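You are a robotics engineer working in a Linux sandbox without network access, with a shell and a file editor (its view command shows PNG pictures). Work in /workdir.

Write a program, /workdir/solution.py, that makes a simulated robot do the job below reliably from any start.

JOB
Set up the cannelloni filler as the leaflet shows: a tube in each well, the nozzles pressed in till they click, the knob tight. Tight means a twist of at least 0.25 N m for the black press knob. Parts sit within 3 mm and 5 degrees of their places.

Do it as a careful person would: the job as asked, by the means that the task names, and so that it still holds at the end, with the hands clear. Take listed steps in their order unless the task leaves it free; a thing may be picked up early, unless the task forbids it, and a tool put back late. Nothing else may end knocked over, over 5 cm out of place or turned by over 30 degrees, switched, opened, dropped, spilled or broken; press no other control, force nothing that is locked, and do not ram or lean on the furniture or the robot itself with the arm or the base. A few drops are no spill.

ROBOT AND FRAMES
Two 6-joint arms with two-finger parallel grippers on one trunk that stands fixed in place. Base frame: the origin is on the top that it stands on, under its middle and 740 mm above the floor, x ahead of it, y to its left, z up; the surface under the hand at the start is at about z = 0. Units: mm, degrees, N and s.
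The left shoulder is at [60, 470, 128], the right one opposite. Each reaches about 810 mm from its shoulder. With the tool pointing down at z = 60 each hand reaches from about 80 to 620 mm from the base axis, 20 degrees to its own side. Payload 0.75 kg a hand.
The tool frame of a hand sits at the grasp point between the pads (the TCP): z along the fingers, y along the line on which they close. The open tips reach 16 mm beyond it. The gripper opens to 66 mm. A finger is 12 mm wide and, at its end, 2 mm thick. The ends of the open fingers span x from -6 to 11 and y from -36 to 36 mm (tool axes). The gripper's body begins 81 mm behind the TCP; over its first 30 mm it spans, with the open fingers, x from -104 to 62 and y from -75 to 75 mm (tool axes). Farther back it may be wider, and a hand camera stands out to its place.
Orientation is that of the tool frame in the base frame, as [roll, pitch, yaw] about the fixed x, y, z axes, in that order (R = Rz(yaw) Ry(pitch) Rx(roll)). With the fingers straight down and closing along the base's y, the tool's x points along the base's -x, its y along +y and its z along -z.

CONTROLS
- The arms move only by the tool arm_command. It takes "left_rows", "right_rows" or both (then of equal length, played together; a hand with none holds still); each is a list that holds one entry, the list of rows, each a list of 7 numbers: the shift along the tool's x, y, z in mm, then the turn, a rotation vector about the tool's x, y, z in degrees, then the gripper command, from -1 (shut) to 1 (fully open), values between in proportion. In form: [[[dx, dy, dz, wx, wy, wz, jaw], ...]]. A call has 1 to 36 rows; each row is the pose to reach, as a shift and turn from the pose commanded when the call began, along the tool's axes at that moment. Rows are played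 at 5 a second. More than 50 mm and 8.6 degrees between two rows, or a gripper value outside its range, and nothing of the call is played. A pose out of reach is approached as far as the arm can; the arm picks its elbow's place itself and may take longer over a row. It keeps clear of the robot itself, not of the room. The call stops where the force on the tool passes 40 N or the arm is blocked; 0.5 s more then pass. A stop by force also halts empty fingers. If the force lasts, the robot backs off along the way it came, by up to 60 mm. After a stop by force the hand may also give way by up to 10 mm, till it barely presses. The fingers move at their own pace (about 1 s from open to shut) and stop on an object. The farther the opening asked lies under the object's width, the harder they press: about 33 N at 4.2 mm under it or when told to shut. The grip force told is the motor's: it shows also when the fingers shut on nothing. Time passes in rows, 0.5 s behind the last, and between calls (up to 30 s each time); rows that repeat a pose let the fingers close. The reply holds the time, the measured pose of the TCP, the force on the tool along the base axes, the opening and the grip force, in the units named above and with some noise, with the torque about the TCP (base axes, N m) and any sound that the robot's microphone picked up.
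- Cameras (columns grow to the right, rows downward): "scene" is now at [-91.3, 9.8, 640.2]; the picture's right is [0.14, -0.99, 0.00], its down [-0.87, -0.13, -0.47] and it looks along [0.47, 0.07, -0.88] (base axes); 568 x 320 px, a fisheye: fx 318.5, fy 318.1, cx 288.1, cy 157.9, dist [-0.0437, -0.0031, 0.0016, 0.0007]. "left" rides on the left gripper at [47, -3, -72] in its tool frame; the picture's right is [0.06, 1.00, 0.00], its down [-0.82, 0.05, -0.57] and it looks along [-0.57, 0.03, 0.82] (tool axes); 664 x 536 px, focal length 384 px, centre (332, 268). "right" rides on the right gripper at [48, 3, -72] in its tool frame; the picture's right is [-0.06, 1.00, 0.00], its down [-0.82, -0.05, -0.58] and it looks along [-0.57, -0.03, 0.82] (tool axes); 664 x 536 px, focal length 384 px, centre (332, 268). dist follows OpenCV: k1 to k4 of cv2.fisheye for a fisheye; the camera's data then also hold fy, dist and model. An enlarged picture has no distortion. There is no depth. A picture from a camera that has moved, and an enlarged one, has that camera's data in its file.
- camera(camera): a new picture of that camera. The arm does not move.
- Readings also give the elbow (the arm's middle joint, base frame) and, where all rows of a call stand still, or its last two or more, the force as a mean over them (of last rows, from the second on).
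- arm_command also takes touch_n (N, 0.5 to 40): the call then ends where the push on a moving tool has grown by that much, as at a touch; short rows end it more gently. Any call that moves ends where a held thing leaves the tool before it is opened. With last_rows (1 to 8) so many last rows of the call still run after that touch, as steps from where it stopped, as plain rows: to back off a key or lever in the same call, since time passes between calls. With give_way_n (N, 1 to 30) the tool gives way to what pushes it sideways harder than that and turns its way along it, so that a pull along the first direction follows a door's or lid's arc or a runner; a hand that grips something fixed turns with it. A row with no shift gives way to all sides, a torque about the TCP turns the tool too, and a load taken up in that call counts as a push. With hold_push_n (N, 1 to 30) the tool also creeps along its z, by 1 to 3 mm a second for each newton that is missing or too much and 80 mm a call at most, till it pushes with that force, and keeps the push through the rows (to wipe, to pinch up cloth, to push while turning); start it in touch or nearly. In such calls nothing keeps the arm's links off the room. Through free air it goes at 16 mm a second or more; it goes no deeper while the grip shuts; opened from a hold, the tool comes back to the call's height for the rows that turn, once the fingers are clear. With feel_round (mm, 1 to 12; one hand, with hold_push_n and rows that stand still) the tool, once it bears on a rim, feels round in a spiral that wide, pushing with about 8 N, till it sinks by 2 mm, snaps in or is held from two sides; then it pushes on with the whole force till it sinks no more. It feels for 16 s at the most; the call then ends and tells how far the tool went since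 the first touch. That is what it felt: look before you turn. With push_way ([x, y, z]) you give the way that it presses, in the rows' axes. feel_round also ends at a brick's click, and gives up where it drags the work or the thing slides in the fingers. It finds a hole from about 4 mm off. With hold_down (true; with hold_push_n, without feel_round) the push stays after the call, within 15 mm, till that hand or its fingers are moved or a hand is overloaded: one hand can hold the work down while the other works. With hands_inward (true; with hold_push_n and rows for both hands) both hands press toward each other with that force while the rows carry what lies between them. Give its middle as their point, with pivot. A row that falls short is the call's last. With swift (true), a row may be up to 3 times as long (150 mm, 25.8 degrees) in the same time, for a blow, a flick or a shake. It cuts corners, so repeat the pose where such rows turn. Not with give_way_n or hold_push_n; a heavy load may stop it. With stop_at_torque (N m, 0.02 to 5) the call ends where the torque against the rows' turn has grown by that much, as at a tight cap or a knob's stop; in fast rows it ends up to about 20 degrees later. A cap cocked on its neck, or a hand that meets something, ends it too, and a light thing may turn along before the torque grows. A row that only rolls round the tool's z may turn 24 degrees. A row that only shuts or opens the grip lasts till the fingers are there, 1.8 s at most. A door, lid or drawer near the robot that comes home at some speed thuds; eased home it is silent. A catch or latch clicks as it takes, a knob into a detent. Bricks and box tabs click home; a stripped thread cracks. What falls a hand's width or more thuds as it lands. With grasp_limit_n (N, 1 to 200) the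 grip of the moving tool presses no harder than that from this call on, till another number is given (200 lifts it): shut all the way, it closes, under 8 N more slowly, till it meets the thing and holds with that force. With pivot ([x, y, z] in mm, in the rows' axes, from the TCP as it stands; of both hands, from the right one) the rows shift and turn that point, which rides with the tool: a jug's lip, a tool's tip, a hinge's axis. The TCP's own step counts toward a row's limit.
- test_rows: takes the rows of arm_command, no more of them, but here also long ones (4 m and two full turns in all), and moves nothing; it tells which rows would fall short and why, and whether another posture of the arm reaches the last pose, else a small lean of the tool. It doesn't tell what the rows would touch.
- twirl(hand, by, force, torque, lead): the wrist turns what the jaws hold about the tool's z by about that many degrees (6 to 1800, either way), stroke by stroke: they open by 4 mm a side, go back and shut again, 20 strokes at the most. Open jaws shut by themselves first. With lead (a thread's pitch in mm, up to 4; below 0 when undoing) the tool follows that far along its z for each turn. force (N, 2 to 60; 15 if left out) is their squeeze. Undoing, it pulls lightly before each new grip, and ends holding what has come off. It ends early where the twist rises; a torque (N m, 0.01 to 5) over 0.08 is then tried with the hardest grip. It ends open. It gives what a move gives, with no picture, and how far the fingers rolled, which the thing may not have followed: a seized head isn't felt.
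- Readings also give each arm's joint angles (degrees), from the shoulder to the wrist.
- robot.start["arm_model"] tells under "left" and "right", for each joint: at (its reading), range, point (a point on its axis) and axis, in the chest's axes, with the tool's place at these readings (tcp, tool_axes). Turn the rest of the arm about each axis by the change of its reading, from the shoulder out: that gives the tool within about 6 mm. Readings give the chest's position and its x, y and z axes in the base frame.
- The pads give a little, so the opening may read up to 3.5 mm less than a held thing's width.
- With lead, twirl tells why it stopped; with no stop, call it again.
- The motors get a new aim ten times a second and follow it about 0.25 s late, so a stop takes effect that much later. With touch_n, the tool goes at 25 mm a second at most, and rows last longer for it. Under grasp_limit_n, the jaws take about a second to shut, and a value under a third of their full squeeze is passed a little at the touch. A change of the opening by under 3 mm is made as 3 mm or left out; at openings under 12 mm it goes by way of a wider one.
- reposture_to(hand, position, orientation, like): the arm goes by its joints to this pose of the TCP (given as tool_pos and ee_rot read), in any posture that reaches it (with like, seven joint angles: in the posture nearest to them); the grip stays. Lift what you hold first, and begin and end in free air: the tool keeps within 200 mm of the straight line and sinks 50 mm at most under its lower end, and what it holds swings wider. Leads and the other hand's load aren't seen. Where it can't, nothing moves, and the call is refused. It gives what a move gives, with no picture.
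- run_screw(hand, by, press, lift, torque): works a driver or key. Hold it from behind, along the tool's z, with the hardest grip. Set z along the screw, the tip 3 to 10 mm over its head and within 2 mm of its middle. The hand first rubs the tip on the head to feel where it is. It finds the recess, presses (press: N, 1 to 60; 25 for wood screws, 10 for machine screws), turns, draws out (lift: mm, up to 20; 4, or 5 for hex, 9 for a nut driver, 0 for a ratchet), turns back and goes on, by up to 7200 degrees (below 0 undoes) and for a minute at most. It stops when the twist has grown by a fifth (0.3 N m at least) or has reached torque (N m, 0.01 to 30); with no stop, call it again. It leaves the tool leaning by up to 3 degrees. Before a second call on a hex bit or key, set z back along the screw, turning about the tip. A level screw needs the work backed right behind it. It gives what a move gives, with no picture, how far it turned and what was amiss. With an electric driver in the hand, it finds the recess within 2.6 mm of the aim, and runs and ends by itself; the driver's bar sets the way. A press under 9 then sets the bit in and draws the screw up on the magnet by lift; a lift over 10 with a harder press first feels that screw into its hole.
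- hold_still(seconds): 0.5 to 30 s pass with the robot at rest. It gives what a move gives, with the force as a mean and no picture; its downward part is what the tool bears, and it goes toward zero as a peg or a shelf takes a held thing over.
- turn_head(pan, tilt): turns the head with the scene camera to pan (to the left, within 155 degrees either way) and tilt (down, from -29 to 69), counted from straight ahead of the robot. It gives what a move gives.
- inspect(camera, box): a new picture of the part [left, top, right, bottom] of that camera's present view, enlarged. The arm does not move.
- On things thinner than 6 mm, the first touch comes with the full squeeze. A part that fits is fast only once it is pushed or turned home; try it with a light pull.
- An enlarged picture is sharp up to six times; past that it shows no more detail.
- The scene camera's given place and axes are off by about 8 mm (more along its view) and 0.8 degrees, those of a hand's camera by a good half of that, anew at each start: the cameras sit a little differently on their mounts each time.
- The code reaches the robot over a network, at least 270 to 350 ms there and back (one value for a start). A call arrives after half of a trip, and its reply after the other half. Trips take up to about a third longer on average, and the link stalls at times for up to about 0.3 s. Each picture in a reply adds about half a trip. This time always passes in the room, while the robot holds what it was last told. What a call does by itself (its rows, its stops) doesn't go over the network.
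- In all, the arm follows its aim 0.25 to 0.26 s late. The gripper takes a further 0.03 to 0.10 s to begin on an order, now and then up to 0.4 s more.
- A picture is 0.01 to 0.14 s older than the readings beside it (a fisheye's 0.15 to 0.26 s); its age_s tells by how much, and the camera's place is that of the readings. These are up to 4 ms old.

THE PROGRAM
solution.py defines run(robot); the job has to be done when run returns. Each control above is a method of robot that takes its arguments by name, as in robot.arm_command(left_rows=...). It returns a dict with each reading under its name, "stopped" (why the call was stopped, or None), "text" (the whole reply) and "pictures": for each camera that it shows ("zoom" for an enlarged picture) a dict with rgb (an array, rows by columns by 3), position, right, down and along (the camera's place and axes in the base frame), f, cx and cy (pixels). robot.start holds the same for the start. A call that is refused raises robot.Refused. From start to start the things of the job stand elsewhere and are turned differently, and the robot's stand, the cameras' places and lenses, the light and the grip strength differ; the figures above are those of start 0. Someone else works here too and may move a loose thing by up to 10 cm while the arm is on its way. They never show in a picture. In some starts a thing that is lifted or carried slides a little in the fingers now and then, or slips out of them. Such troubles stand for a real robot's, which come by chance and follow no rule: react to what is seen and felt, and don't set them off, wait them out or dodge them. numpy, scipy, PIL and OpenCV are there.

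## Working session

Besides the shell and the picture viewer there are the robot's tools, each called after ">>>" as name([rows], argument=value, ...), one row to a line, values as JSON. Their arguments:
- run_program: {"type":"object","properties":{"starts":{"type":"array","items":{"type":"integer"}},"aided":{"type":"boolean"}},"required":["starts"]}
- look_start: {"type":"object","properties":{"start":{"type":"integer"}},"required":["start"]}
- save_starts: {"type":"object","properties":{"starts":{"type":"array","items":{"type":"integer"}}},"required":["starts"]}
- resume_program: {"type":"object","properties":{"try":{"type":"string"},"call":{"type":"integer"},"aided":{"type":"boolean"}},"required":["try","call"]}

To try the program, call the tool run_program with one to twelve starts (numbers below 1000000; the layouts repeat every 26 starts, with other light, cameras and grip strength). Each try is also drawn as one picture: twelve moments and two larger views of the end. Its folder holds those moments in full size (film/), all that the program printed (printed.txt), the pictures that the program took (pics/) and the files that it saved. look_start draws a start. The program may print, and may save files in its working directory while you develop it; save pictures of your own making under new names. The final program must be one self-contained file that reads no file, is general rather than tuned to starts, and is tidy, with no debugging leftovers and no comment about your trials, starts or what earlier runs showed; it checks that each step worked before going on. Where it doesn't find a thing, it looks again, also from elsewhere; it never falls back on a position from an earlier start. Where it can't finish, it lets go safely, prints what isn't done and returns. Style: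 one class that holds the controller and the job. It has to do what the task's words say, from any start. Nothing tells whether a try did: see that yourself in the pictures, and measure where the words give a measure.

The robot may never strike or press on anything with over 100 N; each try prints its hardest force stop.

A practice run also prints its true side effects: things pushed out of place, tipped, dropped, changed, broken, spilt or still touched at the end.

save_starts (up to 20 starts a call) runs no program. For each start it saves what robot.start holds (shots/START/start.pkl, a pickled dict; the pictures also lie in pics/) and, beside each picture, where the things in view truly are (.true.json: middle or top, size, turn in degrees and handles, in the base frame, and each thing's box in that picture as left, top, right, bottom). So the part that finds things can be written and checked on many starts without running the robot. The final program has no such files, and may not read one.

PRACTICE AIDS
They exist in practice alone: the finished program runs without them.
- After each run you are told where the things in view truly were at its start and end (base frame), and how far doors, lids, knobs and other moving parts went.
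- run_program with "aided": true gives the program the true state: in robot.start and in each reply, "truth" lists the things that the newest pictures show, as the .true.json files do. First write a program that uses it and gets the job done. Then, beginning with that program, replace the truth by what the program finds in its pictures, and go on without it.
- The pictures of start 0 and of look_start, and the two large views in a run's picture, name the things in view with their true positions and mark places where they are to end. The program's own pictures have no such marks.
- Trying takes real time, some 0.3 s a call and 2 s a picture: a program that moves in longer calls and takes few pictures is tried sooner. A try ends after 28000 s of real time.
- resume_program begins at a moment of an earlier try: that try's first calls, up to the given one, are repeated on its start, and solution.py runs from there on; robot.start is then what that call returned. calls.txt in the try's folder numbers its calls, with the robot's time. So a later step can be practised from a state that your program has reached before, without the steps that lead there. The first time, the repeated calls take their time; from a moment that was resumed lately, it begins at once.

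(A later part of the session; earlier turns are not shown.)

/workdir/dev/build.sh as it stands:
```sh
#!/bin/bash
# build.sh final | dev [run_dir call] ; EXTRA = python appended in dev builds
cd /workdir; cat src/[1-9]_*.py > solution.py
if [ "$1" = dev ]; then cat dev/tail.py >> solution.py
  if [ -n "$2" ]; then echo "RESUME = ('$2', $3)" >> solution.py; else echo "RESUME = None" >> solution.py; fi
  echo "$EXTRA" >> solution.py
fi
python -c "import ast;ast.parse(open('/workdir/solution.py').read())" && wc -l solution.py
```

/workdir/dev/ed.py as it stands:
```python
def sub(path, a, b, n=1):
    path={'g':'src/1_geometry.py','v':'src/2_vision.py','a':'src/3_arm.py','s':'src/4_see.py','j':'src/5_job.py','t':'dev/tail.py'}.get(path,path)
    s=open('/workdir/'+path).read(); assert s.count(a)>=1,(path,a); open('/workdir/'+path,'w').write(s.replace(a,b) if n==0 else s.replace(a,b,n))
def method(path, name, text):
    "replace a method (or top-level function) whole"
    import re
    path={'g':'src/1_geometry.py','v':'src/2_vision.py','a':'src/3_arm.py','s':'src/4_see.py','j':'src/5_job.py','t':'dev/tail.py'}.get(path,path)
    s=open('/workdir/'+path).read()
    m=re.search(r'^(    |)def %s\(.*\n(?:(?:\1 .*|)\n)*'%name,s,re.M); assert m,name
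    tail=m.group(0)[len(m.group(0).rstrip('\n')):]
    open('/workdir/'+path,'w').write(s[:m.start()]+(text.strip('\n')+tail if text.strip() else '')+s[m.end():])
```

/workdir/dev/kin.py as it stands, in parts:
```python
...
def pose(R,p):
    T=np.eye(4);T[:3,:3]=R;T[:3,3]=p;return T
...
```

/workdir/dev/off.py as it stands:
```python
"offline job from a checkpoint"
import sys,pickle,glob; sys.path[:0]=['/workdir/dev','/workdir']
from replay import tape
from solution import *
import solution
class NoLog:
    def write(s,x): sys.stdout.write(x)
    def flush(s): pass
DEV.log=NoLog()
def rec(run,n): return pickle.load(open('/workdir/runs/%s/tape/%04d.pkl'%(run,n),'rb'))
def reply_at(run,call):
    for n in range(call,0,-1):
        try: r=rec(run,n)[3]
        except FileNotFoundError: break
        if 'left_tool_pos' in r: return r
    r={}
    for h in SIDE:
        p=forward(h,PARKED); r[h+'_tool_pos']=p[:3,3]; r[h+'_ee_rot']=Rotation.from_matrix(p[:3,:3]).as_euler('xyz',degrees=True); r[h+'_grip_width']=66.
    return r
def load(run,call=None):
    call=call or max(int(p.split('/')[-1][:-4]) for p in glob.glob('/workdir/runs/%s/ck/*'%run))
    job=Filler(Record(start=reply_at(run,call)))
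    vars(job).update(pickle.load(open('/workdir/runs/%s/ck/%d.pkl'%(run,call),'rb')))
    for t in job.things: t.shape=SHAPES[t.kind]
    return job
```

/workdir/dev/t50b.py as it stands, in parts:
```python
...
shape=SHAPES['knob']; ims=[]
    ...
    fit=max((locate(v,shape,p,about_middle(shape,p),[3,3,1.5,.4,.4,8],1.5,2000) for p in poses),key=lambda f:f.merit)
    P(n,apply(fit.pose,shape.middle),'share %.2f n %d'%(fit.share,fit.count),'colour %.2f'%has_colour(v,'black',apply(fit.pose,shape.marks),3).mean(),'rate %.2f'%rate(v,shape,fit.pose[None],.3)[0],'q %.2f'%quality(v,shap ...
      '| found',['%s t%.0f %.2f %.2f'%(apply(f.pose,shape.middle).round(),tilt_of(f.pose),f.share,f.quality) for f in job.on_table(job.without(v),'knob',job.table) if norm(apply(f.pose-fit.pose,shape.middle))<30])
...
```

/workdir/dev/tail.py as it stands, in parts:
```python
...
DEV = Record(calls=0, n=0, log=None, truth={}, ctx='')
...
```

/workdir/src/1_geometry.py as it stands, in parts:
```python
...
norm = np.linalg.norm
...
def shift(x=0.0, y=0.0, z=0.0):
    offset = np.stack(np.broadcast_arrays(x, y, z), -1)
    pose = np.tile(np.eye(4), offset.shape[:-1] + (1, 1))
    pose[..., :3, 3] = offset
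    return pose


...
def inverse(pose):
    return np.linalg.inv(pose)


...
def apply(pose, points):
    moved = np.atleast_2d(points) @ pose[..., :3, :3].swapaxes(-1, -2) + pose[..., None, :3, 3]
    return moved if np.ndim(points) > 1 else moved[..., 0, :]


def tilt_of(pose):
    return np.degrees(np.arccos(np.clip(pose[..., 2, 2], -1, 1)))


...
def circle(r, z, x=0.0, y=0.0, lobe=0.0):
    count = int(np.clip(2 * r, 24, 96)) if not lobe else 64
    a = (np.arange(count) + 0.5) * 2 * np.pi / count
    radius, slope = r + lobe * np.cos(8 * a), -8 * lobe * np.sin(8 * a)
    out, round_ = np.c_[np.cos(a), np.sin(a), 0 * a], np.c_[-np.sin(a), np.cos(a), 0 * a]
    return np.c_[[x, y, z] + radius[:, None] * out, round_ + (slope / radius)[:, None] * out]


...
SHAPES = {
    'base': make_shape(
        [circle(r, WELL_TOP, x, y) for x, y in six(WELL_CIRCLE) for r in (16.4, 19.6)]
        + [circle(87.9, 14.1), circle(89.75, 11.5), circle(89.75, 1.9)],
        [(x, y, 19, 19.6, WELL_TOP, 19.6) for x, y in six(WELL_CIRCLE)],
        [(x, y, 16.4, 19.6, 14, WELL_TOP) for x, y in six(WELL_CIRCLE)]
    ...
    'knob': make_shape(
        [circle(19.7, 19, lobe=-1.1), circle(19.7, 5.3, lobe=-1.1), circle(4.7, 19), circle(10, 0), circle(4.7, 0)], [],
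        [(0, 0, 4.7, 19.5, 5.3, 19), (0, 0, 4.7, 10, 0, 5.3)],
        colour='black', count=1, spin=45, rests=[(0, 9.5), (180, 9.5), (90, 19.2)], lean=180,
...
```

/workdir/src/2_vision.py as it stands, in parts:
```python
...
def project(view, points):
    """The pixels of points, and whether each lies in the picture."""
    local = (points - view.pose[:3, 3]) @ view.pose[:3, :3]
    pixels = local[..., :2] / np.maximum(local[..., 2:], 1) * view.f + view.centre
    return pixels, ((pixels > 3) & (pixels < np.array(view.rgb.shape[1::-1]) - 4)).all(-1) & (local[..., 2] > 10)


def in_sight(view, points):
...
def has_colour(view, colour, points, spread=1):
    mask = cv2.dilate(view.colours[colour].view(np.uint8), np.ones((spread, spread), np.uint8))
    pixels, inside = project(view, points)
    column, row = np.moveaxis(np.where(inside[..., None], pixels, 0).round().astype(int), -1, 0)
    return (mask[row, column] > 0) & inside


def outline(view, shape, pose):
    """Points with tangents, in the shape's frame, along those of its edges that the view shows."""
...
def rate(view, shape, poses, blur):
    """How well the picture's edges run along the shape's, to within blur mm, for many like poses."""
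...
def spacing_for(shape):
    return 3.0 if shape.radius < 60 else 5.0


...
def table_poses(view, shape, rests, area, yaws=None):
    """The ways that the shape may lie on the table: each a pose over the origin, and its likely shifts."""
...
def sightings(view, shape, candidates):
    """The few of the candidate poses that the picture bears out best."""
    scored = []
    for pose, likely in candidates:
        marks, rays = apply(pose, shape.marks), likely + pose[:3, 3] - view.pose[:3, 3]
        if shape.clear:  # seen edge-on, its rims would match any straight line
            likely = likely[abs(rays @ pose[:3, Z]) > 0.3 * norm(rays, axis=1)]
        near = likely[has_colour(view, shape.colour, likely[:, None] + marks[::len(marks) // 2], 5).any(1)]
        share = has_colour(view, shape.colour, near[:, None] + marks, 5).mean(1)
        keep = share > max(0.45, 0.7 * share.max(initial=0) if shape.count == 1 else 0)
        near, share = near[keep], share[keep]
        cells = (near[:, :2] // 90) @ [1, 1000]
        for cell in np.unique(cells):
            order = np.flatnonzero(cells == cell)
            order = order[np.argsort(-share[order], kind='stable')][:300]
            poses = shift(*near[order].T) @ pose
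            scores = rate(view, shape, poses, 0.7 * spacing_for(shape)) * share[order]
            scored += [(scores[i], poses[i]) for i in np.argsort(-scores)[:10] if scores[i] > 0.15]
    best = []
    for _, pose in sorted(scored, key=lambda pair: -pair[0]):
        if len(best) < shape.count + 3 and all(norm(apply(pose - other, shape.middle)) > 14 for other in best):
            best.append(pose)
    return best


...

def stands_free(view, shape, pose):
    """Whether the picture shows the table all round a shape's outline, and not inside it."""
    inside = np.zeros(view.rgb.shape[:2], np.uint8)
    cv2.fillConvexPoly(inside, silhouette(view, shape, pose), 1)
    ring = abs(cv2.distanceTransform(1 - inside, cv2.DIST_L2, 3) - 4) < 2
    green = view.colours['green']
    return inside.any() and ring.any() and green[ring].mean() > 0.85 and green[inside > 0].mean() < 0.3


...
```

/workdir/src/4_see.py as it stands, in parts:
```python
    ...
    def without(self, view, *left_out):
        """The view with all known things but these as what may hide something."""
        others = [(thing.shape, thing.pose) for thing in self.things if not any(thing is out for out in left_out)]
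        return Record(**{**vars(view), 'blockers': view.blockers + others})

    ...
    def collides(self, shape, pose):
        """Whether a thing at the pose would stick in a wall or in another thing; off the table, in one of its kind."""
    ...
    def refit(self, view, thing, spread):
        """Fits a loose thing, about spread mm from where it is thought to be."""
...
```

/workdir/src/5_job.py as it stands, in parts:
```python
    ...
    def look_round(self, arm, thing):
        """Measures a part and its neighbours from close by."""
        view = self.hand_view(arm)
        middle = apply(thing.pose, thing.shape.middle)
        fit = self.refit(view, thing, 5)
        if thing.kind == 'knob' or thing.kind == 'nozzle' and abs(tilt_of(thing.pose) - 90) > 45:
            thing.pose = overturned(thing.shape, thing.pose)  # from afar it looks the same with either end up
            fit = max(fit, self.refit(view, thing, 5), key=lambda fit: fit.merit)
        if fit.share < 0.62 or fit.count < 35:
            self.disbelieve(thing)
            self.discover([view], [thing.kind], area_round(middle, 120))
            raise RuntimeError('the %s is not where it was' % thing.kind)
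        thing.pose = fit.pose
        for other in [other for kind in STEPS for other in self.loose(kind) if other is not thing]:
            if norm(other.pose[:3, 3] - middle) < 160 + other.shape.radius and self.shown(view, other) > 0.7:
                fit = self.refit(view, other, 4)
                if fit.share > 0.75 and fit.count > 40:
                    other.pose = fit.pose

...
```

```bash
cd /workdir && sed -n 296,313p src/1_geometry.py; sed -n 1,16p src/2_vision.py; cat src/3_arm.py
```

```text
    return np.vstack([np.c_[centres, np.full(len(centres), r)], np.c_[corners, np.zeros(8)]])


def hand_balls(opening):
    """The gripper with its camera and wrist as balls in the tool frame."""
    ends = [np.vstack([end, (end[:2] + end[2:]) / 2]) for end in (FINGER_TIP[:4], FINGER_TIP[4:])]
    tip = np.vstack([ends[0] + t * (ends[1] - ends[0]) for t in (0, 0.15, 0.3, 0.5, 0.75, 1)] + [FINGER_ROOT[4:]])
    finger = np.vstack([np.c_[tip, np.zeros(len(tip))], [(x, 15, z, 11) for x in (-20, -3, 14) for z in (-40, -58)]])
    finger = finger + [0, opening / 2, 0, 0]
    return np.vstack([finger, finger * [1, -1, 1, 1], stuffed(-35, 27, -78, 78, -105, -72), stuffed(37, 62, -11, 11, -90, -66),
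                      stuffed(-104, -35, -25, 25, -125, -81), stuffed(-130, -35, -25, 25, -145, -100),
                      [(-12, 0, z, 42) for z in (-125, -160, -200)]])


def through(waypoints, count):
    """Samples of the straight pieces between waypoints, count to a piece."""
    pieces = [np.linspace(a, b, count + 1)[1:] for a, b in zip(waypoints, waypoints[1:])]
    return np.vstack([waypoints[0], *pieces])


# ---- Vision: fitting the shapes' edges to the edges in a picture.

def make_view(picture, pose, blockers=()):
    """A picture with the camera's pose, and the (shape, pose) pairs that may hide things in it."""
    rgb = np.ascontiguousarray(picture['rgb'][..., :3])
    hue, saturation, value = cv2.split(cv2.cvtColor(cv2.GaussianBlur(rgb, (0, 0), 0.8), cv2.COLOR_RGB2HSV))
    green = (hue > 36) & (hue < 85) & (saturation > 45)
    red = ((hue < 9) | (hue > 168)) & (saturation > 120) & (value > 45)
    blue = (hue > 100) & (hue < 125) & (saturation > 130) & (value > 45)
    level = np.median(value[green]) if green.any() else 128
    colours = {'green': green, 'red': red, 'blue': blue, 'black': (value < 0.45 * level) & ~red & ~(green & (value > 35)),
               'pale': ((value > 0.55 * level) | (hue < 32) & (saturation > 70) & (value > 25)) & ~green & ~red & ~blue}
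    return Record(rgb=rgb, image=cv2.GaussianBlur(rgb.astype(np.float32), (0, 0), 0.8), colours=colours, fields={},
                  f=picture['f'], centre=np.array([picture['cx'], picture['cy']]) - 0.5, pose=pose, blockers=list(blockers))


# ---- The job.

STEPS = ('tube', 'sleeve', 'disc', 'nozzle', 'barrel', 'piston', 'knob')
FIXTURES = ('base', 'leaflet', 'block')
LARGE_FIRST = ('disc', 'piston', 'barrel', 'tube', 'sleeve', 'nozzle', 'knob')

# height, aside: where the pads hold the part. width: its width there. slack: how much wider the
# fingers open for it. tilts: leans of the hand from the part's axis, the best first. force: of the grip.
# on: the part that its place is measured from. seat: the height of its foot in that place (the knob's:
# where its thread begins). entry: the height at which it meets what guides it there.
PARTS = {
    'tube': Record(height=76, aside=0, width=28, slack=16, tilts=(30, 22, 38, 45, 12, 55, -50), force=7,
                   on='base', seat=14, entry=WELL_TOP),
    'sleeve': Record(height=87, aside=0, width=28, slack=16, tilts=(45, 50, 40, 56), force=15,
                     on='base', seat=14, entry=ROD_TOP),
    'disc': Record(height=21, aside=0, width=32, slack=18, tilts=(30, 24, 35, 18, 42, -25, -35), force=200,
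                   on='base', seat=110, entry=ROD_TOP),
    'nozzle': Record(height=39, aside=0, width=24, slack=14, tilts=(33, 39, 45, 52, -52), force=200,
                     on='disc', seat=90, entry=118),
    'barrel': Record(height=42, aside=69, width=4.2, slack=22, tilts=(10, 0, 20, -10, 30), force=200,
                     on='disc', seat=118, entry=125),
    'piston': Record(height=31, aside=0, width=30, slack=18, tilts=(25, 18, 32, 10, 40, -20, -30), force=200,
                     on='base', seat=140, entry=ROD_TOP),
    'knob': Record(height=12, aside=0, width=40, slack=16, tilts=(18, 10, 26, 0, -15), force=200,
                   on='piston', seat=187, entry=ROD_TOP),
}
RELAY_TILTS = (77, 62, -77, -62, 90, -90, 45, 30, 15, 0, -15, 110, 130)
ALL_TILTS = tuple(range(-153, 160, 9))
AZIMUTHS = np.arange(0, 360, 10.0)

# The joints give by SAG (degrees per N m, and at no load) and stick within FRICTION of their aim.
SAG = np.array([[0, 0.16, 0, 0.84, 0, 0], [0, 0, 0.45, 0, 0, 0]])
FRICTION = np.array([[0, 0.07, 0, 0, 0, 0], [0.12, 0.24, 0.33, 0.18, 0.26, 0.2]])
COMPLIANCE = np.array([0.25, 0.27, 0.27, 0.7, 0.3, 4.0])  # degrees per N m of a push
PARKED = np.array([9.0, -5.0, 82.0, 0.0, 103.0, 9.0])
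STANDOFF = 45.0
STROKE = 300.0  # of the wrist, in turning the knob
KNOB_DOWN = 180.0  # the height of the knob's foot on the piston
KNOB_SQUEEZE = 12  # N while the knob runs freely, so that the fingers slip where it stops
KNOB_TWIST = 0.48  # N m as read, which leaves 0.25 N m well exceeded after the wrist's friction


def cheapest(plans):
    return min(filter(None, plans), key=lambda plan: plan.cost, default=None)


class Filler:
    """The controller of both arms, and the job that they do."""

    def __init__(self, robot):
        self.robot, self.reply = robot, robot.start
        self.arms = [Record(hand=hand, offset=np.zeros(6), stand=np.zeros(3), mount=CAMERA_MOUNT[hand], bias=np.zeros(6),
                            way=np.zeros(6), order=None, goal=None, known=False, opening=FULL_OPENING, held=None, grip=None)
                     for hand in SIDE]
        self.things = []
        self.base = self.first_base = None
        self.table = np.array([-60.0, 700.0, -700.0, 700.0])
        self.head_tilt, self.head_error = 62, np.eye(4)
        self.evidence = []
        self.lost = {}  # by kind, where a part was last known to be
        self.hunches = []  # where a missing part may have shown
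        self.mirages = []  # where a part seemed to be and wasn't
        self.snags = []  # poses in which an arm had a setback
        self.vain_searches = 0
        self.sounds = ''
        self.ready = self.tight = False
        for arm in self.arms:
            self.guess_order(arm)

    # ---- Where an arm is.

    def reading(self, arm):
        """The joint angles that the motors tell."""
        pose = shift(*self.reply[arm.hand + '_tool_pos'])
        pose[:3, :3] = Rotation.from_euler('xyz', self.reply[arm.hand + '_ee_rot'], degrees=True).as_matrix()
        return backward(arm.hand, pose)

    def joints(self, arm):
        return self.reading(arm) + arm.offset

    def tool(self, arm, q=None):
        return shift(*arm.stand) @ forward(arm.hand, self.joints(arm) if q is None else q)

    def solve(self, arm, tool, least=0.0):
        return backward(arm.hand, shift(*-arm.stand) @ tool, least)

    def width(self, arm):
        return self.reply[arm.hand + '_grip_width']

    # ---- Moving an arm.

    def order_for(self, arm, q, way):
        """The joint angles to ask for, so that soft, sticky joints that come that way end at q."""
        load = gravity_load(arm.hand, q)
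        return q - arm.offset - SAG[0] * load - SAG[1] + way * (FRICTION[0] * abs(load) + FRICTION[1])

    def guess_order(self, arm):
        """Takes up the commanded pose from the readings, when it isn't known."""
        arm.goal, arm.way, arm.bias, arm.known = self.joints(arm), np.zeros(6), np.zeros(6), False
        arm.order = self.order_for(arm, arm.goal, arm.way)

    def restate_order(self, arm):
        """Makes the commanded pose known again, with the elbow bent the usual way."""
        pose = forward(arm.hand, arm.order)
        angles = Rotation.from_matrix(pose[:3, :3]).as_euler('xyz', degrees=True)
        self.reply = self.robot.reposture_to(hand=arm.hand, position=pose[:3, 3].tolist(), orientation=angles.tolist(),
                                             like=np.insert(arm.order, 2, 0).tolist())
        arm.known = True

    def trim(self, arm):
        """Counts the next moves from where the arm has come to rest, not from where it was sent."""
        arm.goal = self.joints(arm)
        arm.bias = arm.order - self.order_for(arm, arm.goal, arm.way)

    def relax(self, arm):
        """Sets the order in the middle of the joints' friction, so that jolts leave the arm where it is."""
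        arm.goal, arm.way, arm.bias = self.joints(arm), np.zeros(6), np.zeros(6)
        self.send(arm, np.linspace(arm.order, self.order_for(arm, arm.goal, arm.way), 3)[1:])

    def send(self, arm, orders, **options):
        """Plays joint orders as rows. A stop that wasn't asked for, or a lost part, is a setback."""
        jaw = 2 * arm.opening / FULL_OPENING - 1
        orders = np.vstack([arm.order, orders])
        poses = forward(arm.hand, orders)
        steps = untwist(inverse(poses[:-1]) @ poses[1:])
        most = np.where(np.diff(orders[:, :5], axis=0).any(1), 8, 22)
        pieces = 1 + np.maximum(norm(steps[:, :3], axis=1) / 47, norm(steps[:, 3:], axis=1) / most).astype(int)
        orders = np.vstack([np.linspace(a, b, n + 1)[1:] for a, b, n in zip(orders, orders[1:], pieces)])
        for part in np.array_split(orders, 1 + (len(orders) - 1) // 36):
            steps = untwist(inverse(forward(arm.hand, arm.order)) @ forward(arm.hand, part)).round(4)
            rows = [step + [jaw] for step in steps.tolist()]
            self.reply = self.robot.arm_command(**{arm.hand + '_rows': [rows]}, **options)
            arm.order = part[-1]
            self.sounds += self.reply.get('heard') or ''
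            if self.reply['stopped']:
                for each in self.arms:  # a stop resets the commanded poses of both
                    self.guess_order(each)
                if 'torque grew' in self.reply['stopped']:
                    return
                raise RuntimeError('the %s arm was stopped: %s' % (arm.hand, self.reply['stopped']))
            if 'out of reach' in self.reply['text']:
                self.guess_order(arm)
                raise RuntimeError('the %s arm does not reach so far' % arm.hand)
            if self.reply[arm.hand + '_joint angles'][3] < STRAIGHT - 2:
                self.restate_order(arm)
            if arm.held and not self.holds(arm, arm.held):
                raise RuntimeError('the %s slipped out' % arm.held.kind)

    def holds(self, arm, thing):
        width = PARTS[thing.kind].width
        return min(0.5 * width, width - 3.6) < self.width(arm) < width + 4

    def follow(self, arm, waypoints, pace, **options):
        """Goes through joint waypoints at about pace mm a row, starting and ending gently."""
        dense = through(np.vstack([arm.goal, waypoints]), 24 if len(np.atleast_2d(waypoints)) < 6 else 3)
        poses = forward(arm.hand, dense)
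        steps = untwist(inverse(poses[:-1]) @ poses[1:])
        effort = np.max([norm(steps[:, :3], axis=1), 6 * norm(steps[:, 3:], axis=1), 4 * abs(np.diff(dense, axis=0)).max(1)], 0)
        effort *= np.interp(dense[1:, 2], [24, 36], [max(pace / 14, 1), 1])
        effort = np.r_[0, np.cumsum(effort + 1e-9)]
        count = int(np.ceil(effort[-1] / pace)) + 2
        speeds = np.minimum(np.minimum(np.arange(1, count + 1) / 1.5, np.arange(count, 0, -1) / 2.5), 1)
        marks = np.cumsum(speeds) / speeds.sum() * effort[-1]
        path = np.stack([np.interp(marks, effort, joint) for joint in dense.T], -1)
        path = np.vstack([path] + [path[-1]] * (5 if path[-1, 2] < 45 else 0))  # nearly stretched, the arm settles slowly
        ways = []
        for q in path:
            arm.way = np.where(abs(q - arm.goal) > 1e-3, np.sign(q - arm.goal), arm.way)
            arm.goal = q
            ways.append(arm.way)
        self.send(arm, self.order_for(arm, path, np.array(ways)) + arm.bias, **options)

    def glide(self, arm, tool, pace=12.0, **options):
        """Moves the tool in a straight line."""
        start = self.tool(arm, arm.goal)
        path = self.solve(arm, start @ twist(np.linspace(0, 1, 9)[1:, None] * untwist(inverse(start) @ tool)), 17)
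        self.follow(arm, np.clip(path - arm.offset, *(JOINT_RANGE + [-3, 3]).T) + arm.offset, pace, **options)

    def slopes(self, arm, point, q):
        """A point of the tool frame, and how many mm a degree of each joint moves it."""
        places = apply(self.tool(arm, q + 0.01 * np.eye(7, 6, -1)), point)
        return places[0], (places[1:] - places[0]) / 0.01

    def nudge(self, arm, point, target, pace=4.0, **options):
        """Brings a point of the tool frame to the target with the wrist left still: it moves in jumps."""
        q = arm.goal.copy()
        for _ in range(3):
            place, slopes = self.slopes(arm, point, q)
            q[:3] += np.linalg.solve(slopes[:3].T, target - place).clip(-6, 6)
            q[2] = max(q[2], 16 + arm.offset[2])
        self.follow(arm, np.where(abs(q - arm.goal) > [0.02, 0.06, 0.03, 1, 1, 1], q, arm.goal), pace, **options)

    def wiggle(self, arm, point, size=3.5):
        """Takes a point of the tool frame to and fro on the level. It doesn't circle, which would turn the parts below."""
        phases = np.radians(np.arange(0, 361, 10))[:, None]
        path = np.tile(arm.goal, (len(phases), 1))
        path[:, :3] += size * np.sin([2, 3] * phases) @ inverse(self.slopes(arm, point, arm.goal)[1][:3])[:2]
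        path[:, 2] = path[:, 2].clip(16 + arm.offset[2])
        self.follow(arm, path, 2.5)

    def push(self, arm, point, force, rest):
        """Adds to the joint order of rest what makes a blocked point of the tool frame push with that force."""
        torque = np.degrees(self.slopes(arm, point, arm.goal)[1]) @ force / 1000
        self.send(arm, np.linspace(arm.order, rest + COMPLIANCE * torque, 5)[1:])

    def settle(self, arm, point, target, across, along):
        """Nudges a point of the tool frame until it is within about so many mm of the target, sideways and in height."""
        for step in range(12):
            self.trim(arm)
            error = target - apply(self.tool(arm), point)
            if norm(error[:2]) < across * 1.1 ** step and abs(error[Z]) < along + 0.15 * step:
                break
            self.nudge(arm, point, target - [0, 0, error[Z] * (abs(error[Z]) < along / 2)])

    def set_jaws(self, arm, opening, **options):
        arm.opening = opening
        self.send(arm, np.tile(arm.order, (3, 1)), **options)

    # ---- Keeping clear of things.

    def robot_parts(self, arms):
        """The (shape, pose) pairs of the robot's stand and of the given arms, which are parked."""
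        parts = [(HEAD_POLE, np.eye(4))] + [(ARM_BASE, shift(*shoulder(hand)[:2])) for hand in SIDE]
        for arm in arms:
            parts += zip(ARM_LINKS, links(arm.hand, PARKED + arm.offset))
        return parts

    def clearance(self, arm, q, opening, loaded=False):
        """For each set of joint angles: the least gap of the arm (and its load) to all else, and the hand's lowest point."""
        upper, fore, _, tool = (shift(*arm.stand) @ link for link in links(arm.hand, q))
        balls = hand_balls(opening)
        count = len(balls)
        if loaded:
            skin = apply(inverse(arm.grip), arm.held.shape.skin)
            balls = np.vstack([balls, np.c_[skin, np.zeros(len(skin))]])
        points = np.concatenate([apply(tool, balls[:, :3]), apply(fore, [(0, 0, z) for z in range(60, 300, 40)])], 1)
        radii = np.r_[balls[:, 3], np.full(6, LINK_RADIUS)]
        heights = points[..., Z] - radii
        walls = np.minimum(self.table[1] - points[..., X], np.minimum(points[..., Y] - self.table[2], self.table[3] + 60 - points[..., Y]))
        elbow_room = apply(upper, ELBOW)[:, Y] - LINK_RADIUS - self.table[2]
        gap = np.c_[heights, walls - radii, elbow_room].min(1).clip(None, 30)
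        obstacles = [(thing.shape, thing.pose) for thing in self.things if thing is not arm.held]
        obstacles.append((SHOULDER_ZONE, shift(*shoulder(arm.hand)[:2])))
        low, high = points.min(1) - 60, points.max(1) + 60
        for shape, pose in obstacles + self.robot_parts([other for other in self.arms if other is not arm]):
            skin = apply(pose, shape.skin)
            near = np.flatnonzero((gap > -5) & (low < skin.max(0)).all(1) & (high > skin.min(0)).all(1))
            outside = np.maximum(skin.min(0) - points[near], points[near] - skin.max(0)).max(2) - radii
            which, ball = np.nonzero(outside < gap[near, None])
            if len(which):
                np.minimum.at(gap, near[which], distance(shape, apply(inverse(pose), points[near[which], ball])) - radii[ball])
        return gap, heights[:, :count].min(1)

    def raised(self, arm, q, height):
        if not height:
            return q
        q = self.solve(arm, shift(z=height) @ self.tool(arm, q), 38)
        return np.clip(q - arm.offset, *JOINT_RANGE.T) + arm.offset

    def detours(self, arm, start, end):
        """Lists of joint waypoints between two postures: the plain ones first, then ever more roundabout ones."""
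        dice = np.random.default_rng(0)

        def stray(q, spread):
            return self.raised(arm, q + spread * dice.normal(size=6) * [12, 8, 12, 15, 15, 25], spread * dice.uniform(40, 200))
        lifts = sorted(((a, b) for a in (0, 35, 80, 140, 220) for b in (0, 35, 80, 140, 220)), key=sum)
        plain = [[self.raised(arm, start, a), self.raised(arm, end, b)] for a, b in lifts]
        yield from plain
        for a, b in plain * 3:
            yield [a, stray((a + b) / 2, 1), b]
            yield [a, stray((a + b) / 2, 1), stray(end, 0.4)]
            yield [stray(start, 0.4), stray((a + b) / 2, 1), b]

    def route(self, arm, end, opening):
        """Joint waypoints to the end that keep well clear of all things and above the loose ones."""
        start = arm.goal
        loose = [apply(thing.pose, thing.shape.skin)[:, Z].max() for thing in self.things
                 if thing.kind in PARTS and not thing.placed and thing is not arm.held]
        floor = max(loose + [45]) + 20
        end_gaps, end_heights = self.clearance(arm, np.array([start, end]), opening, bool(arm.held))
        best = (-np.inf, None)
        for vias in self.detours(arm, start, end):
            waypoints = np.array([start, *vias, end])
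            path = through(waypoints, 16)
            gaps, heights = self.clearance(arm, path, opening, bool(arm.held))
            along = np.r_[0, np.cumsum(4 * norm(np.diff(path, axis=0), axis=1))]
            from_ends = np.array([along, along[-1] - along])
            wanted = np.minimum((end_gaps[:, None] - 2 + 0.12 * from_ends).min(0), 22)
            above = np.minimum((end_heights[:, None] - 4 + 0.4 * from_ends).min(0), floor)
            spare = min((gaps - wanted).min(), 0.3 * (heights - above).min())
            if gaps.min() > min(end_gaps.min() - 2.5, 5) and spare > best[0]:
                best = (spare, waypoints[1:])
            if best[0] >= 0:
                break
        if best[1] is None:
            raise RuntimeError('no free way for the %s arm' % arm.hand)
        return best[1]

    def travel(self, arm, end, opening=None):
        """Takes an arm to the joint angles by a free way, after parking the other one."""
        for other in self.arms:
            if other is not arm:
                self.park(other)
        self.cross(arm, end, opening)

    def cross(self, arm, end, opening=None):
        arm.goal, arm.bias = self.joints(arm), np.zeros(6)
        waypoints = self.route(arm, end, self.width(arm) if arm.held else max(arm.opening, opening or 0))
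        arm.opening = opening or arm.opening
        self.follow(arm, waypoints, 40.0)
        if not arm.known:
            self.restate_order(arm)

    def parked(self, arm):
        return abs(self.reading(arm) - PARKED).max() < 3

    def park(self, arm):
        if not (self.parked(arm) and arm.known):
            self.cross(arm, PARKED + arm.offset)
```

```bash
cd /workdir && cat dev/replay.py; nproc; python - <<'E'
import sys; sys.path.insert(0,'dev')
from ed import *
sub('v',"""        keep = share > max(0.45, 0.7 * share.max(initial=0) if shape.count == 1 else 0)
        near, share = near[keep], share[keep]
""","""        keep = share > max(0.45, 0.7 * share.max(initial=0) if shape.count == 1 else 0)
        keep[keep] = in_sight(view, near[keep, None] + marks).mean(1) > 0.3
        near, share = near[keep], share[keep]
""")
E
bash dev/build.sh dev; time python dev/t50b.py
```

```text
"replay.py run_dir [upto]: runs the current dev build against the recorded replies, in /tmp/replay"
import sys,pickle,os,shutil
def tape(run):
    import glob
    for f in sorted(glob.glob('/workdir/runs/%s/tape/*.pkl'%run)): yield pickle.load(open(f,'rb'))
if __name__=='__main__':
    T=tape(sys.argv[1])
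    class R:
        start=next(T);Refused=type('Refused',(Exception,),{})
        def __getattr__(s,name):
            def call(**kw):
                n,nm,k,r=next(T)
                if nm!=name or (len(sys.argv)>2 and n>int(sys.argv[2])): print('diverged/ended at',n,nm,name);sys.stdout.flush();os._exit(0)
                return r
            return call
    shutil.rmtree('/tmp/replay',ignore_errors=True);os.makedirs('/tmp/replay');os.chdir('/tmp/replay');sys.path.insert(0,'/workdir')
    import solution;solution.run(R())
2
1969 solution.py
453 [375.9 -93.8  19.2] share 0.79 n 108 colour 0.83 rate 0.39 q 0.41 False | found []
455 [375.3 -95.2  17.7] share 1.00 n 114 colour 1.00 rate 0.57 q 0.76 False | found ['[375. -94.  19.] t90 0.99 0.74']
458 [374.1 -92.   17.6] share 0.99 n 133 colour 0.92 rate 0.59 q 0.69 True | found ['[375. -88.  19.] t90 0.86 0.81']
498 [374.2 -92.9  19.5] share 0.93 n 129 colour 1.00 rate 0.40 q 0.59 True | found []
510 [375.4 -89.9  18.9] share 0.94 n 127 colour 1.00 rate 0.55 q 0.70 True | found ['[376. -85.  19.] t90 0.85 0.86']
515 [376.5 -94.3  19.4] share 0.92 n 121 colour 0.92 rate 0.43 q 0.55 False | found []
420 [ 476.2 -369.7   10.6] share 0.60 n 82 colour 1.00 rate 0.55 q 0.45 False | found ['[ 476. -370.   10.] t180 0.55 0.42', '[ 468. -361.   19.] t90 0.11 0.00', '[ 483. -362.   19.] t90 0.11 0.00']
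422 [ 477.4 -369.7   11.4] share 0.71 n 99 colour 0.83 rate 0.53 q 0.43 False | found ['[ 477. -370.   11.] t180 0.73 0.44', '[ 474. -358.   19.] t90 0.20 0.05', '[ 486. -375.   19.] t90 0.24 0.06', '[ 466. -370.   19.] t90 0.15 0.03']
435 [ 348.5 -150.8    9.3] share 0.68 n 92 colour 0.92 rate 0.61 q 0.49 False | found ['[ 348. -151.    9.] t180 0.65 0.47', '[ 355. -142.   19.] t90 0.17 0.00']
437 [ 348.  -150.5    9.1] share 0.78 n 107 colour 0.67 rate 0.62 q 0.41 False | found ['[ 348. -150.    8.] t0 0.50 0.22', '[ 349. -138.   19.] t90 0.15 0.01']
real	0m29.907s
user	0m51.076s
sys	0m1.238s
```

```bash
cd /workdir && time python dev/t50c.py
```

```text
455 ['[345. 134.  19.] t90 0.56 34', '[375. -94.  19.] t90 0.40 113', '[267. -97.  19.] t90 0.29 52', '[ 267. -118.   19.] t90 0.28 115'] 
    near ['[374. -93.  19.] t90 0.41 113', '[ 374. -105.   10.] t180 0.25 138']
458 ['[288.  38.  19.] t90 0.40 38', '[375. -88.  19.] t90 0.38 122', '[333.  71.  19.] t90 0.41 65', '[300.  29.  19.] t90 0.32 71'] 
    near ['[374. -93.  19.] t90 0.40 138', '[371. -81.  10.] t180 0.24 139']
498 ['[ 264. -109.   19.] t90 0.63 46', '[ 264. -124.   19.] t90 0.59 47', '[ 267. -163.   19.] t90 0.53 61', '[ 267. -139.   19.] t90 0.52 60'] 
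    near ['[371. -87.  19.] t90 0.36 137', '[389. -90.  19.] t90 0.20 137']
510 ['[267.  47.  19.] t90 0.78 37', '[291.  29.  19.] t90 0.36 35', '[282.  44.  19.] t90 0.39 43', '[375. -85.  19.] t90 0.38 125'] 
    near ['[377. -90.  19.] t90 0.37 132', '[392. -90.  19.] t90 0.24 148']
515 ['[  93. -373.   10.] t0 0.36 46', '[ 150. -415.   19.] t90 -0.04 55', '[ 150. -445.   19.] t90 0.01 36', '[ 153. -430.   19.] t90 0.02 40'] 
    near ['[374. -93.  19.] t90 0.29 134', '[383. -99.  10.] t0 0.19 116']
9.2 0 5.3 [0.75, 0.85, 0.75, 0.73, 0.98, 0.96, 0.95]
9.2 0.5 5.3 [0.77, 0.79, 0.73, 0.78, 0.96, 0.96, 0.94]
9.2 1 5.3 [0.76, 0.79, 0.75, 0.75, 0.86, 0.96, 0.95]
9.5 0 5.3 [0.79, 0.85, 0.77, 0.78, 0.98, 0.94, 0.94]
9.5 0.5 5.3 [0.78, 0.85, 0.78, 0.78, 0.97, 0.96, 0.94]
9.5 1 5.3 [0.79, 0.85, 0.79, 0.79, 0.87, 0.96, 0.94]
9.75 0 5.3 [0.76, 0.81, 0.76, 0.78, 0.98, 0.94, 0.94]
9.75 0.5 5.3 [0.79, 0.81, 0.78, 0.84, 0.97, 0.96, 0.96]
9.75 1 5.3 [0.79, 0.78, 0.81, 0.86, 0.87, 0.96, 0.94]
10 0 5.3 [0.67, 0.72, 0.7, 0.76, 0.99, 0.95, 0.93]
10 0.5 5.3 [0.65, 0.79, 0.7, 0.77, 0.96, 0.96, 0.95]
10 1 5.3 [0.64, 0.8, 0.72, 0.78, 0.87, 0.96, 0.94]
real	0m25.067s
user	0m42.359s
sys	0m0.910s
```

View /workdir/v/k50b.png

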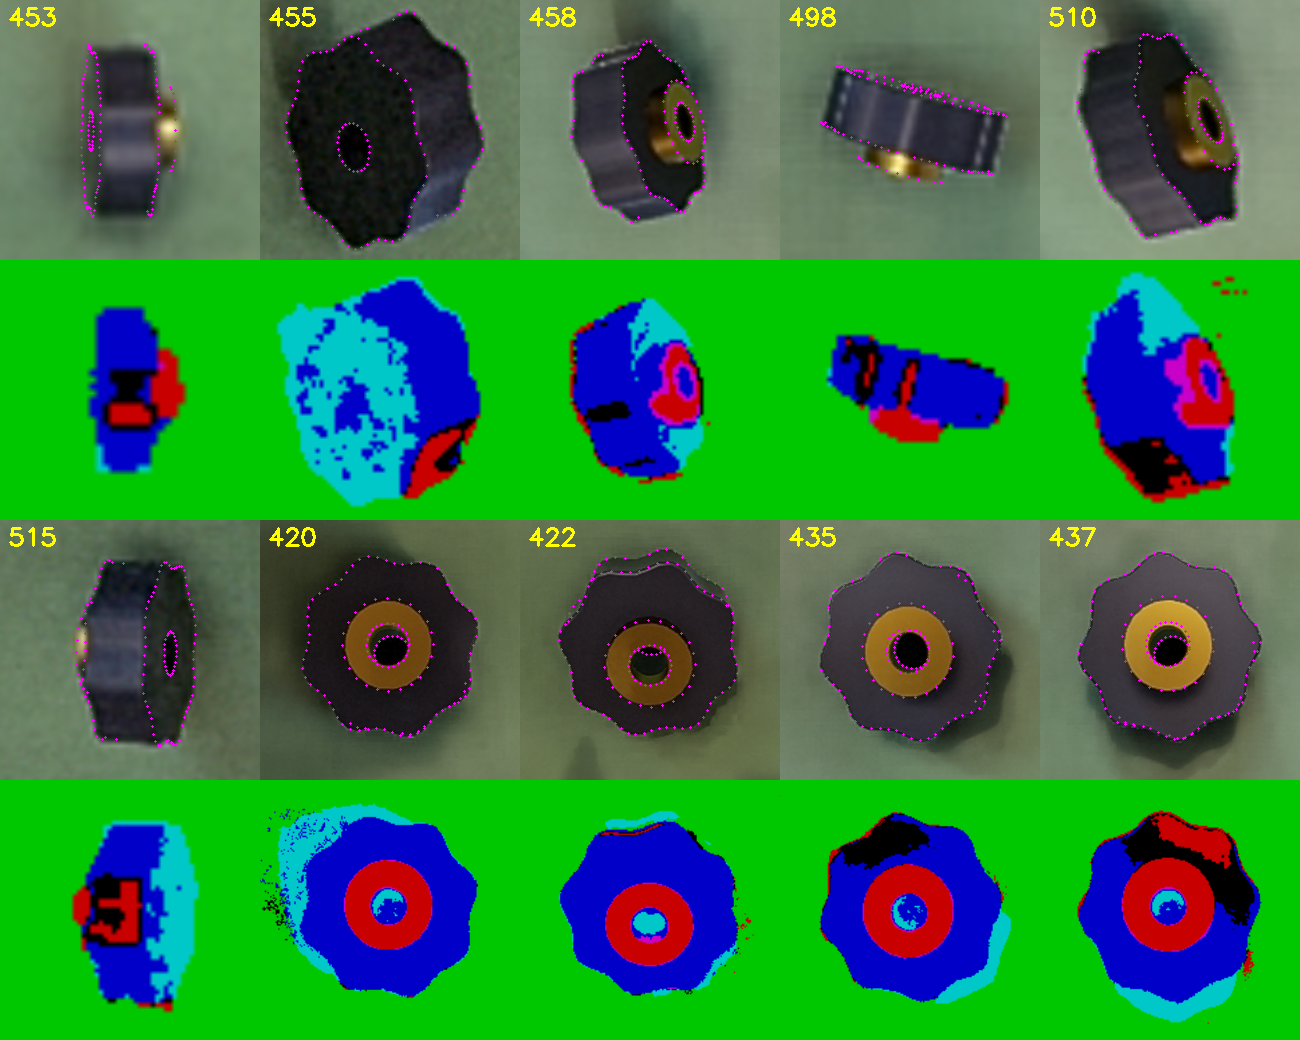

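```bash
cd /workdir && python - <<'E'
import sys; sys.path.insert(0,'dev')
from ed import *
sub('v',"""        keep[keep] = in_sight(view, near[keep, None] + marks).mean(1) > 0.3
        near, share = near[keep], share[keep]
        cells = (near[:, :2] // 90) @ [1, 1000]
        for cell in np.unique(cells):
            order = np.flatnonzero(cells == cell)
            order = order[np.argsort(-share[order], kind='stable')][:300]
            poses = shift(*near[order].T) @ pose
            scores = rate(view, shape, poses, 0.7 * spacing_for(shape)) * share[order]
            scored += [(scores[i], poses[i]) for i in np.argsort(-scores)[:10] if scores[i] > 0.15]
""","""        near, share = near[keep], share[keep]
        shown = in_sight(view, near[:, None] + marks).mean(1)
        cells = (near[:, :2] // 90) @ [1, 1000]
        for cell in np.unique(cells[shown > 0.3]):
            order = np.flatnonzero((cells == cell) & (shown > 0.3))
            order = order[np.argsort(-(share * shown)[order], kind='stable')][:300]
            poses = shift(*near[order].T) @ pose
            scores = rate(view, shape, poses, 0.7 * spacing_for(shape)) * share[order]
            merits = scores * shown[order]
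            scored += [(merits[i], poses[i]) for i in np.argsort(-merits)[:10] if scores[i] > 0.15]
""")
sub('v',"len(best) < shape.count + 3","len(best) < shape.count + 4")
sub('g',"circle(10, 0), circle(4.7, 0)], [],\n        [(0, 0, 4.7, 19.5, 5.3, 19), (0, 0, 4.7, 10, 0, 5.3)]","circle(9.6, 0), circle(4.7, 0)], [],\n        [(0, 0, 4.7, 19.5, 5.3, 19), (0, 0, 4.7, 9.6, 0, 5.3)]")
sub('v',"""& (value > 25)) & ~green & ~red & ~blue}""","""& (value > 25)) & ~green & ~red & ~blue,
               'brass': (hue > 8) & (hue < 32) & (saturation > 130) & (value > 35)}""")
sub('v',"""def stands_free(""","""def hub_agrees(view, pose):
    \"\"\"From -1 to 1: whether the picture has brass where the knob, at this pose, would show its hub.\"\"\"
    eye = apply(inverse(pose), view.pose[:3, 3])
    brass = has_colour(view, 'brass', apply(pose, circle(7.2, 0)[:, :3]), 3).mean()
    return (eye[Z] < -0.3 * norm(eye)) * (2 * brass - 1)


def stands_free(""")
sub('j',"""            fit = max(fit, self.refit(view, thing, 5), key=lambda fit: fit.merit)
        if fit.share < 0.62""","""            fit = max(fit, self.refit(view, thing, 5),
                      key=lambda fit: fit.merit + 150 * (thing.kind == 'knob' and hub_agrees(view, fit.pose)))
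        if fit.share < 0.62""")
E
bash dev/build.sh dev; sed -i "s/stands_free(v,shape,fit.pose),$/stands_free(v,shape,fit.pose),'hub %.2f %.2f'%(hub_agrees(v,fit.pose),hub_agrees(v,overturned(shape,fit.pose))),/" dev/t50b.py; time python dev/t50b.py; ls -d runs/*/tape | wc -l; ls -d runs/*/tape | cut -d/ -f2 | tr '\n' ' '; df -h /workdir | tail -1
```

```text
1979 solution.py
453 [375.9 -93.8  19.2] share 0.81 n 110 colour 0.83 rate 0.38 q 0.42 False hub 0.00 -0.00 | found ['[376. -90.  19.] t90 0.64 0.27', '[389. -94.  19.] t90 0.65 0.21', '[369. -94.   9.] t0 0.58 0.08']
455 [375.3 -95.2  17.7] share 1.00 n 114 colour 1.00 rate 0.57 q 0.76 False hub -0.00 -1.00 | found ['[375. -94.  19.] t90 0.99 0.74']
458 [374.1 -92.1  17.8] share 0.98 n 134 colour 0.92 rate 0.60 q 0.69 True hub 1.00 -0.00 | found ['[375. -88.  19.] t90 0.87 0.81', '[384. -99.  19.] t90 0.44 0.18', '[368. -78.  10.] t180 0.34 0.13', '[361. -90.  19.] t90 0.43 0.06']
498 [374.2 -92.9  19.6] share 0.93 n 129 colour 1.00 rate 0.40 q 0.59 True hub 0.00 -0.00 | found []
510 [375.3 -89.8  18.8] share 0.96 n 129 colour 1.00 rate 0.56 q 0.71 True hub 1.00 -0.00 | found ['[376. -85.  19.] t90 0.84 0.85', '[390. -89.  19.] t90 0.52 0.27', '[ 379. -101.   19.] t90 0.48 0.15']
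515 [376.4 -94.3  19.4] share 0.91 n 119 colour 0.92 rate 0.43 q 0.54 False hub -0.00 -0.00 | found ['[377. -89.  19.] t90 0.74 0.41', '[391. -94.  19.] t90 0.45 0.16']
420 [ 476.2 -369.7   10.4] share 0.72 n 99 colour 1.00 rate 0.61 q 0.56 False hub 1.00 0.00 | found ['[ 476. -370.   10.] t180 0.73 0.56', '[ 467. -361.   19.] t90 0.09 0.00', '[ 483. -362.   19.] t90 0.11 0.01']
422 [ 477.4 -369.8   11.3] share 0.85 n 119 colour 0.83 rate 0.58 q 0.54 False hub 1.00 -0.00 | found ['[ 478. -370.   11.] t180 0.86 0.54', '[ 478. -358.   19.] t90 0.23 0.05', '[ 465. -368.   20.] t90 0.15 0.03', '[ 486. -375.   19.] t90 0.24 0.06']
435 [ 348.6 -150.8    9.6] share 0.76 n 103 colour 0.92 rate 0.65 q 0.57 False hub 1.00 0.00 | found ['[ 349. -151.   10.] t180 0.76 0.62', '[ 355. -142.   19.] t90 0.14 0.00']
437 [ 348.3 -150.4    9.6] share 0.77 n 106 colour 0.75 rate 0.68 q 0.48 False hub 1.00 0.00 | found ['[ 348. -150.    8.] t0 0.50 0.22', '[ 349. -137.   19.] t90 0.12 0.00']
56
026_start52 026_start53 026_start54 026_start55 026_start56 026_start57 026_start58 026_start59 026_start60 026_start62 026_start63 026_start64 027_start56 028_start56 029_start56 030_start0 030_start7 031_start78 031_start79 031_start80 031_start81 031_start82 031_start83 031_start84 031_start85 031_start86 031_start87 031_start88 031_start90 032_start82 033_start82 034_start104 034_start105 034_start106 034_start107 034_start108 034_start109 034_start110 034_start82 037_start16 037_start21 037_start23 037_start24 037_start25 038_start16 038_start23 038_start24 038_start25 038_start39 038_start41 038_start43 038_start45 038_start46 038_start48 038_start50 038_start51 /dev/vda        252G   15G   67G  18% /
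real	0m29.862s
user	0m51.143s
sys	0m1.138s
```

```bash
cd /workdir && cat > dev/t50d.py <<'E'
import sys,os; sys.path.insert(0,'/workdir/dev')
from t50 import *
os.chdir('/tmp/w'); DEV.log=open('/dev/null','w')
shape=SHAPES['knob']; ims=[]
for n,v in views:
    if n not in (498,510): continue
    v=job.without(v); s=sightings(v,shape,table_poses(v,shape,shape.rests,job.table))
    im=(255*(v.rgb/255.)**.75).astype(np.uint8)
    for p in s:
        P(n,apply(p,shape.middle).round(),tilt_of(p),in_sight(v,apply(p,shape.marks)).mean(),len(outline(v,shape,p)),job.collides(shape,p))
        for u in project(v,apply(p,outline(v,shape,p)[:,:3]))[0]: cv2.circle(im,tuple(int(x) for x in u.round()),1,(255,0,255),-1)
    ims.append(im)
cv2.imwrite('/workdir/v/k50d.png',np.hstack(ims)[...,::-1])
E
python dev/t50d.py
```

```text
498 [ 264. -163.   19.] 90.0 0.75 47 True
498 [ 264. -148.   19.] 90.0 0.75 46 True
498 [ 264. -181.   19.] 90.0 0.75 48 True
498 [ 270. -118.   19.] 90.0 0.8333333333333334 59 False
498 [ 270. -133.   19.] 90.0 0.8333333333333334 61 False
510 [375. -85.  19.] 90.0 1.0 125 False
510 [390. -88.  19.] 90.0 1.0 148 False
510 [267.  47.  19.] 90.0 0.3333333333333333 37 True
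510 [ 378. -100.   19.] 90.0 1.0 134 False
510 [291.  35.  19.] 90.0 0.4166666666666667 40 True
```

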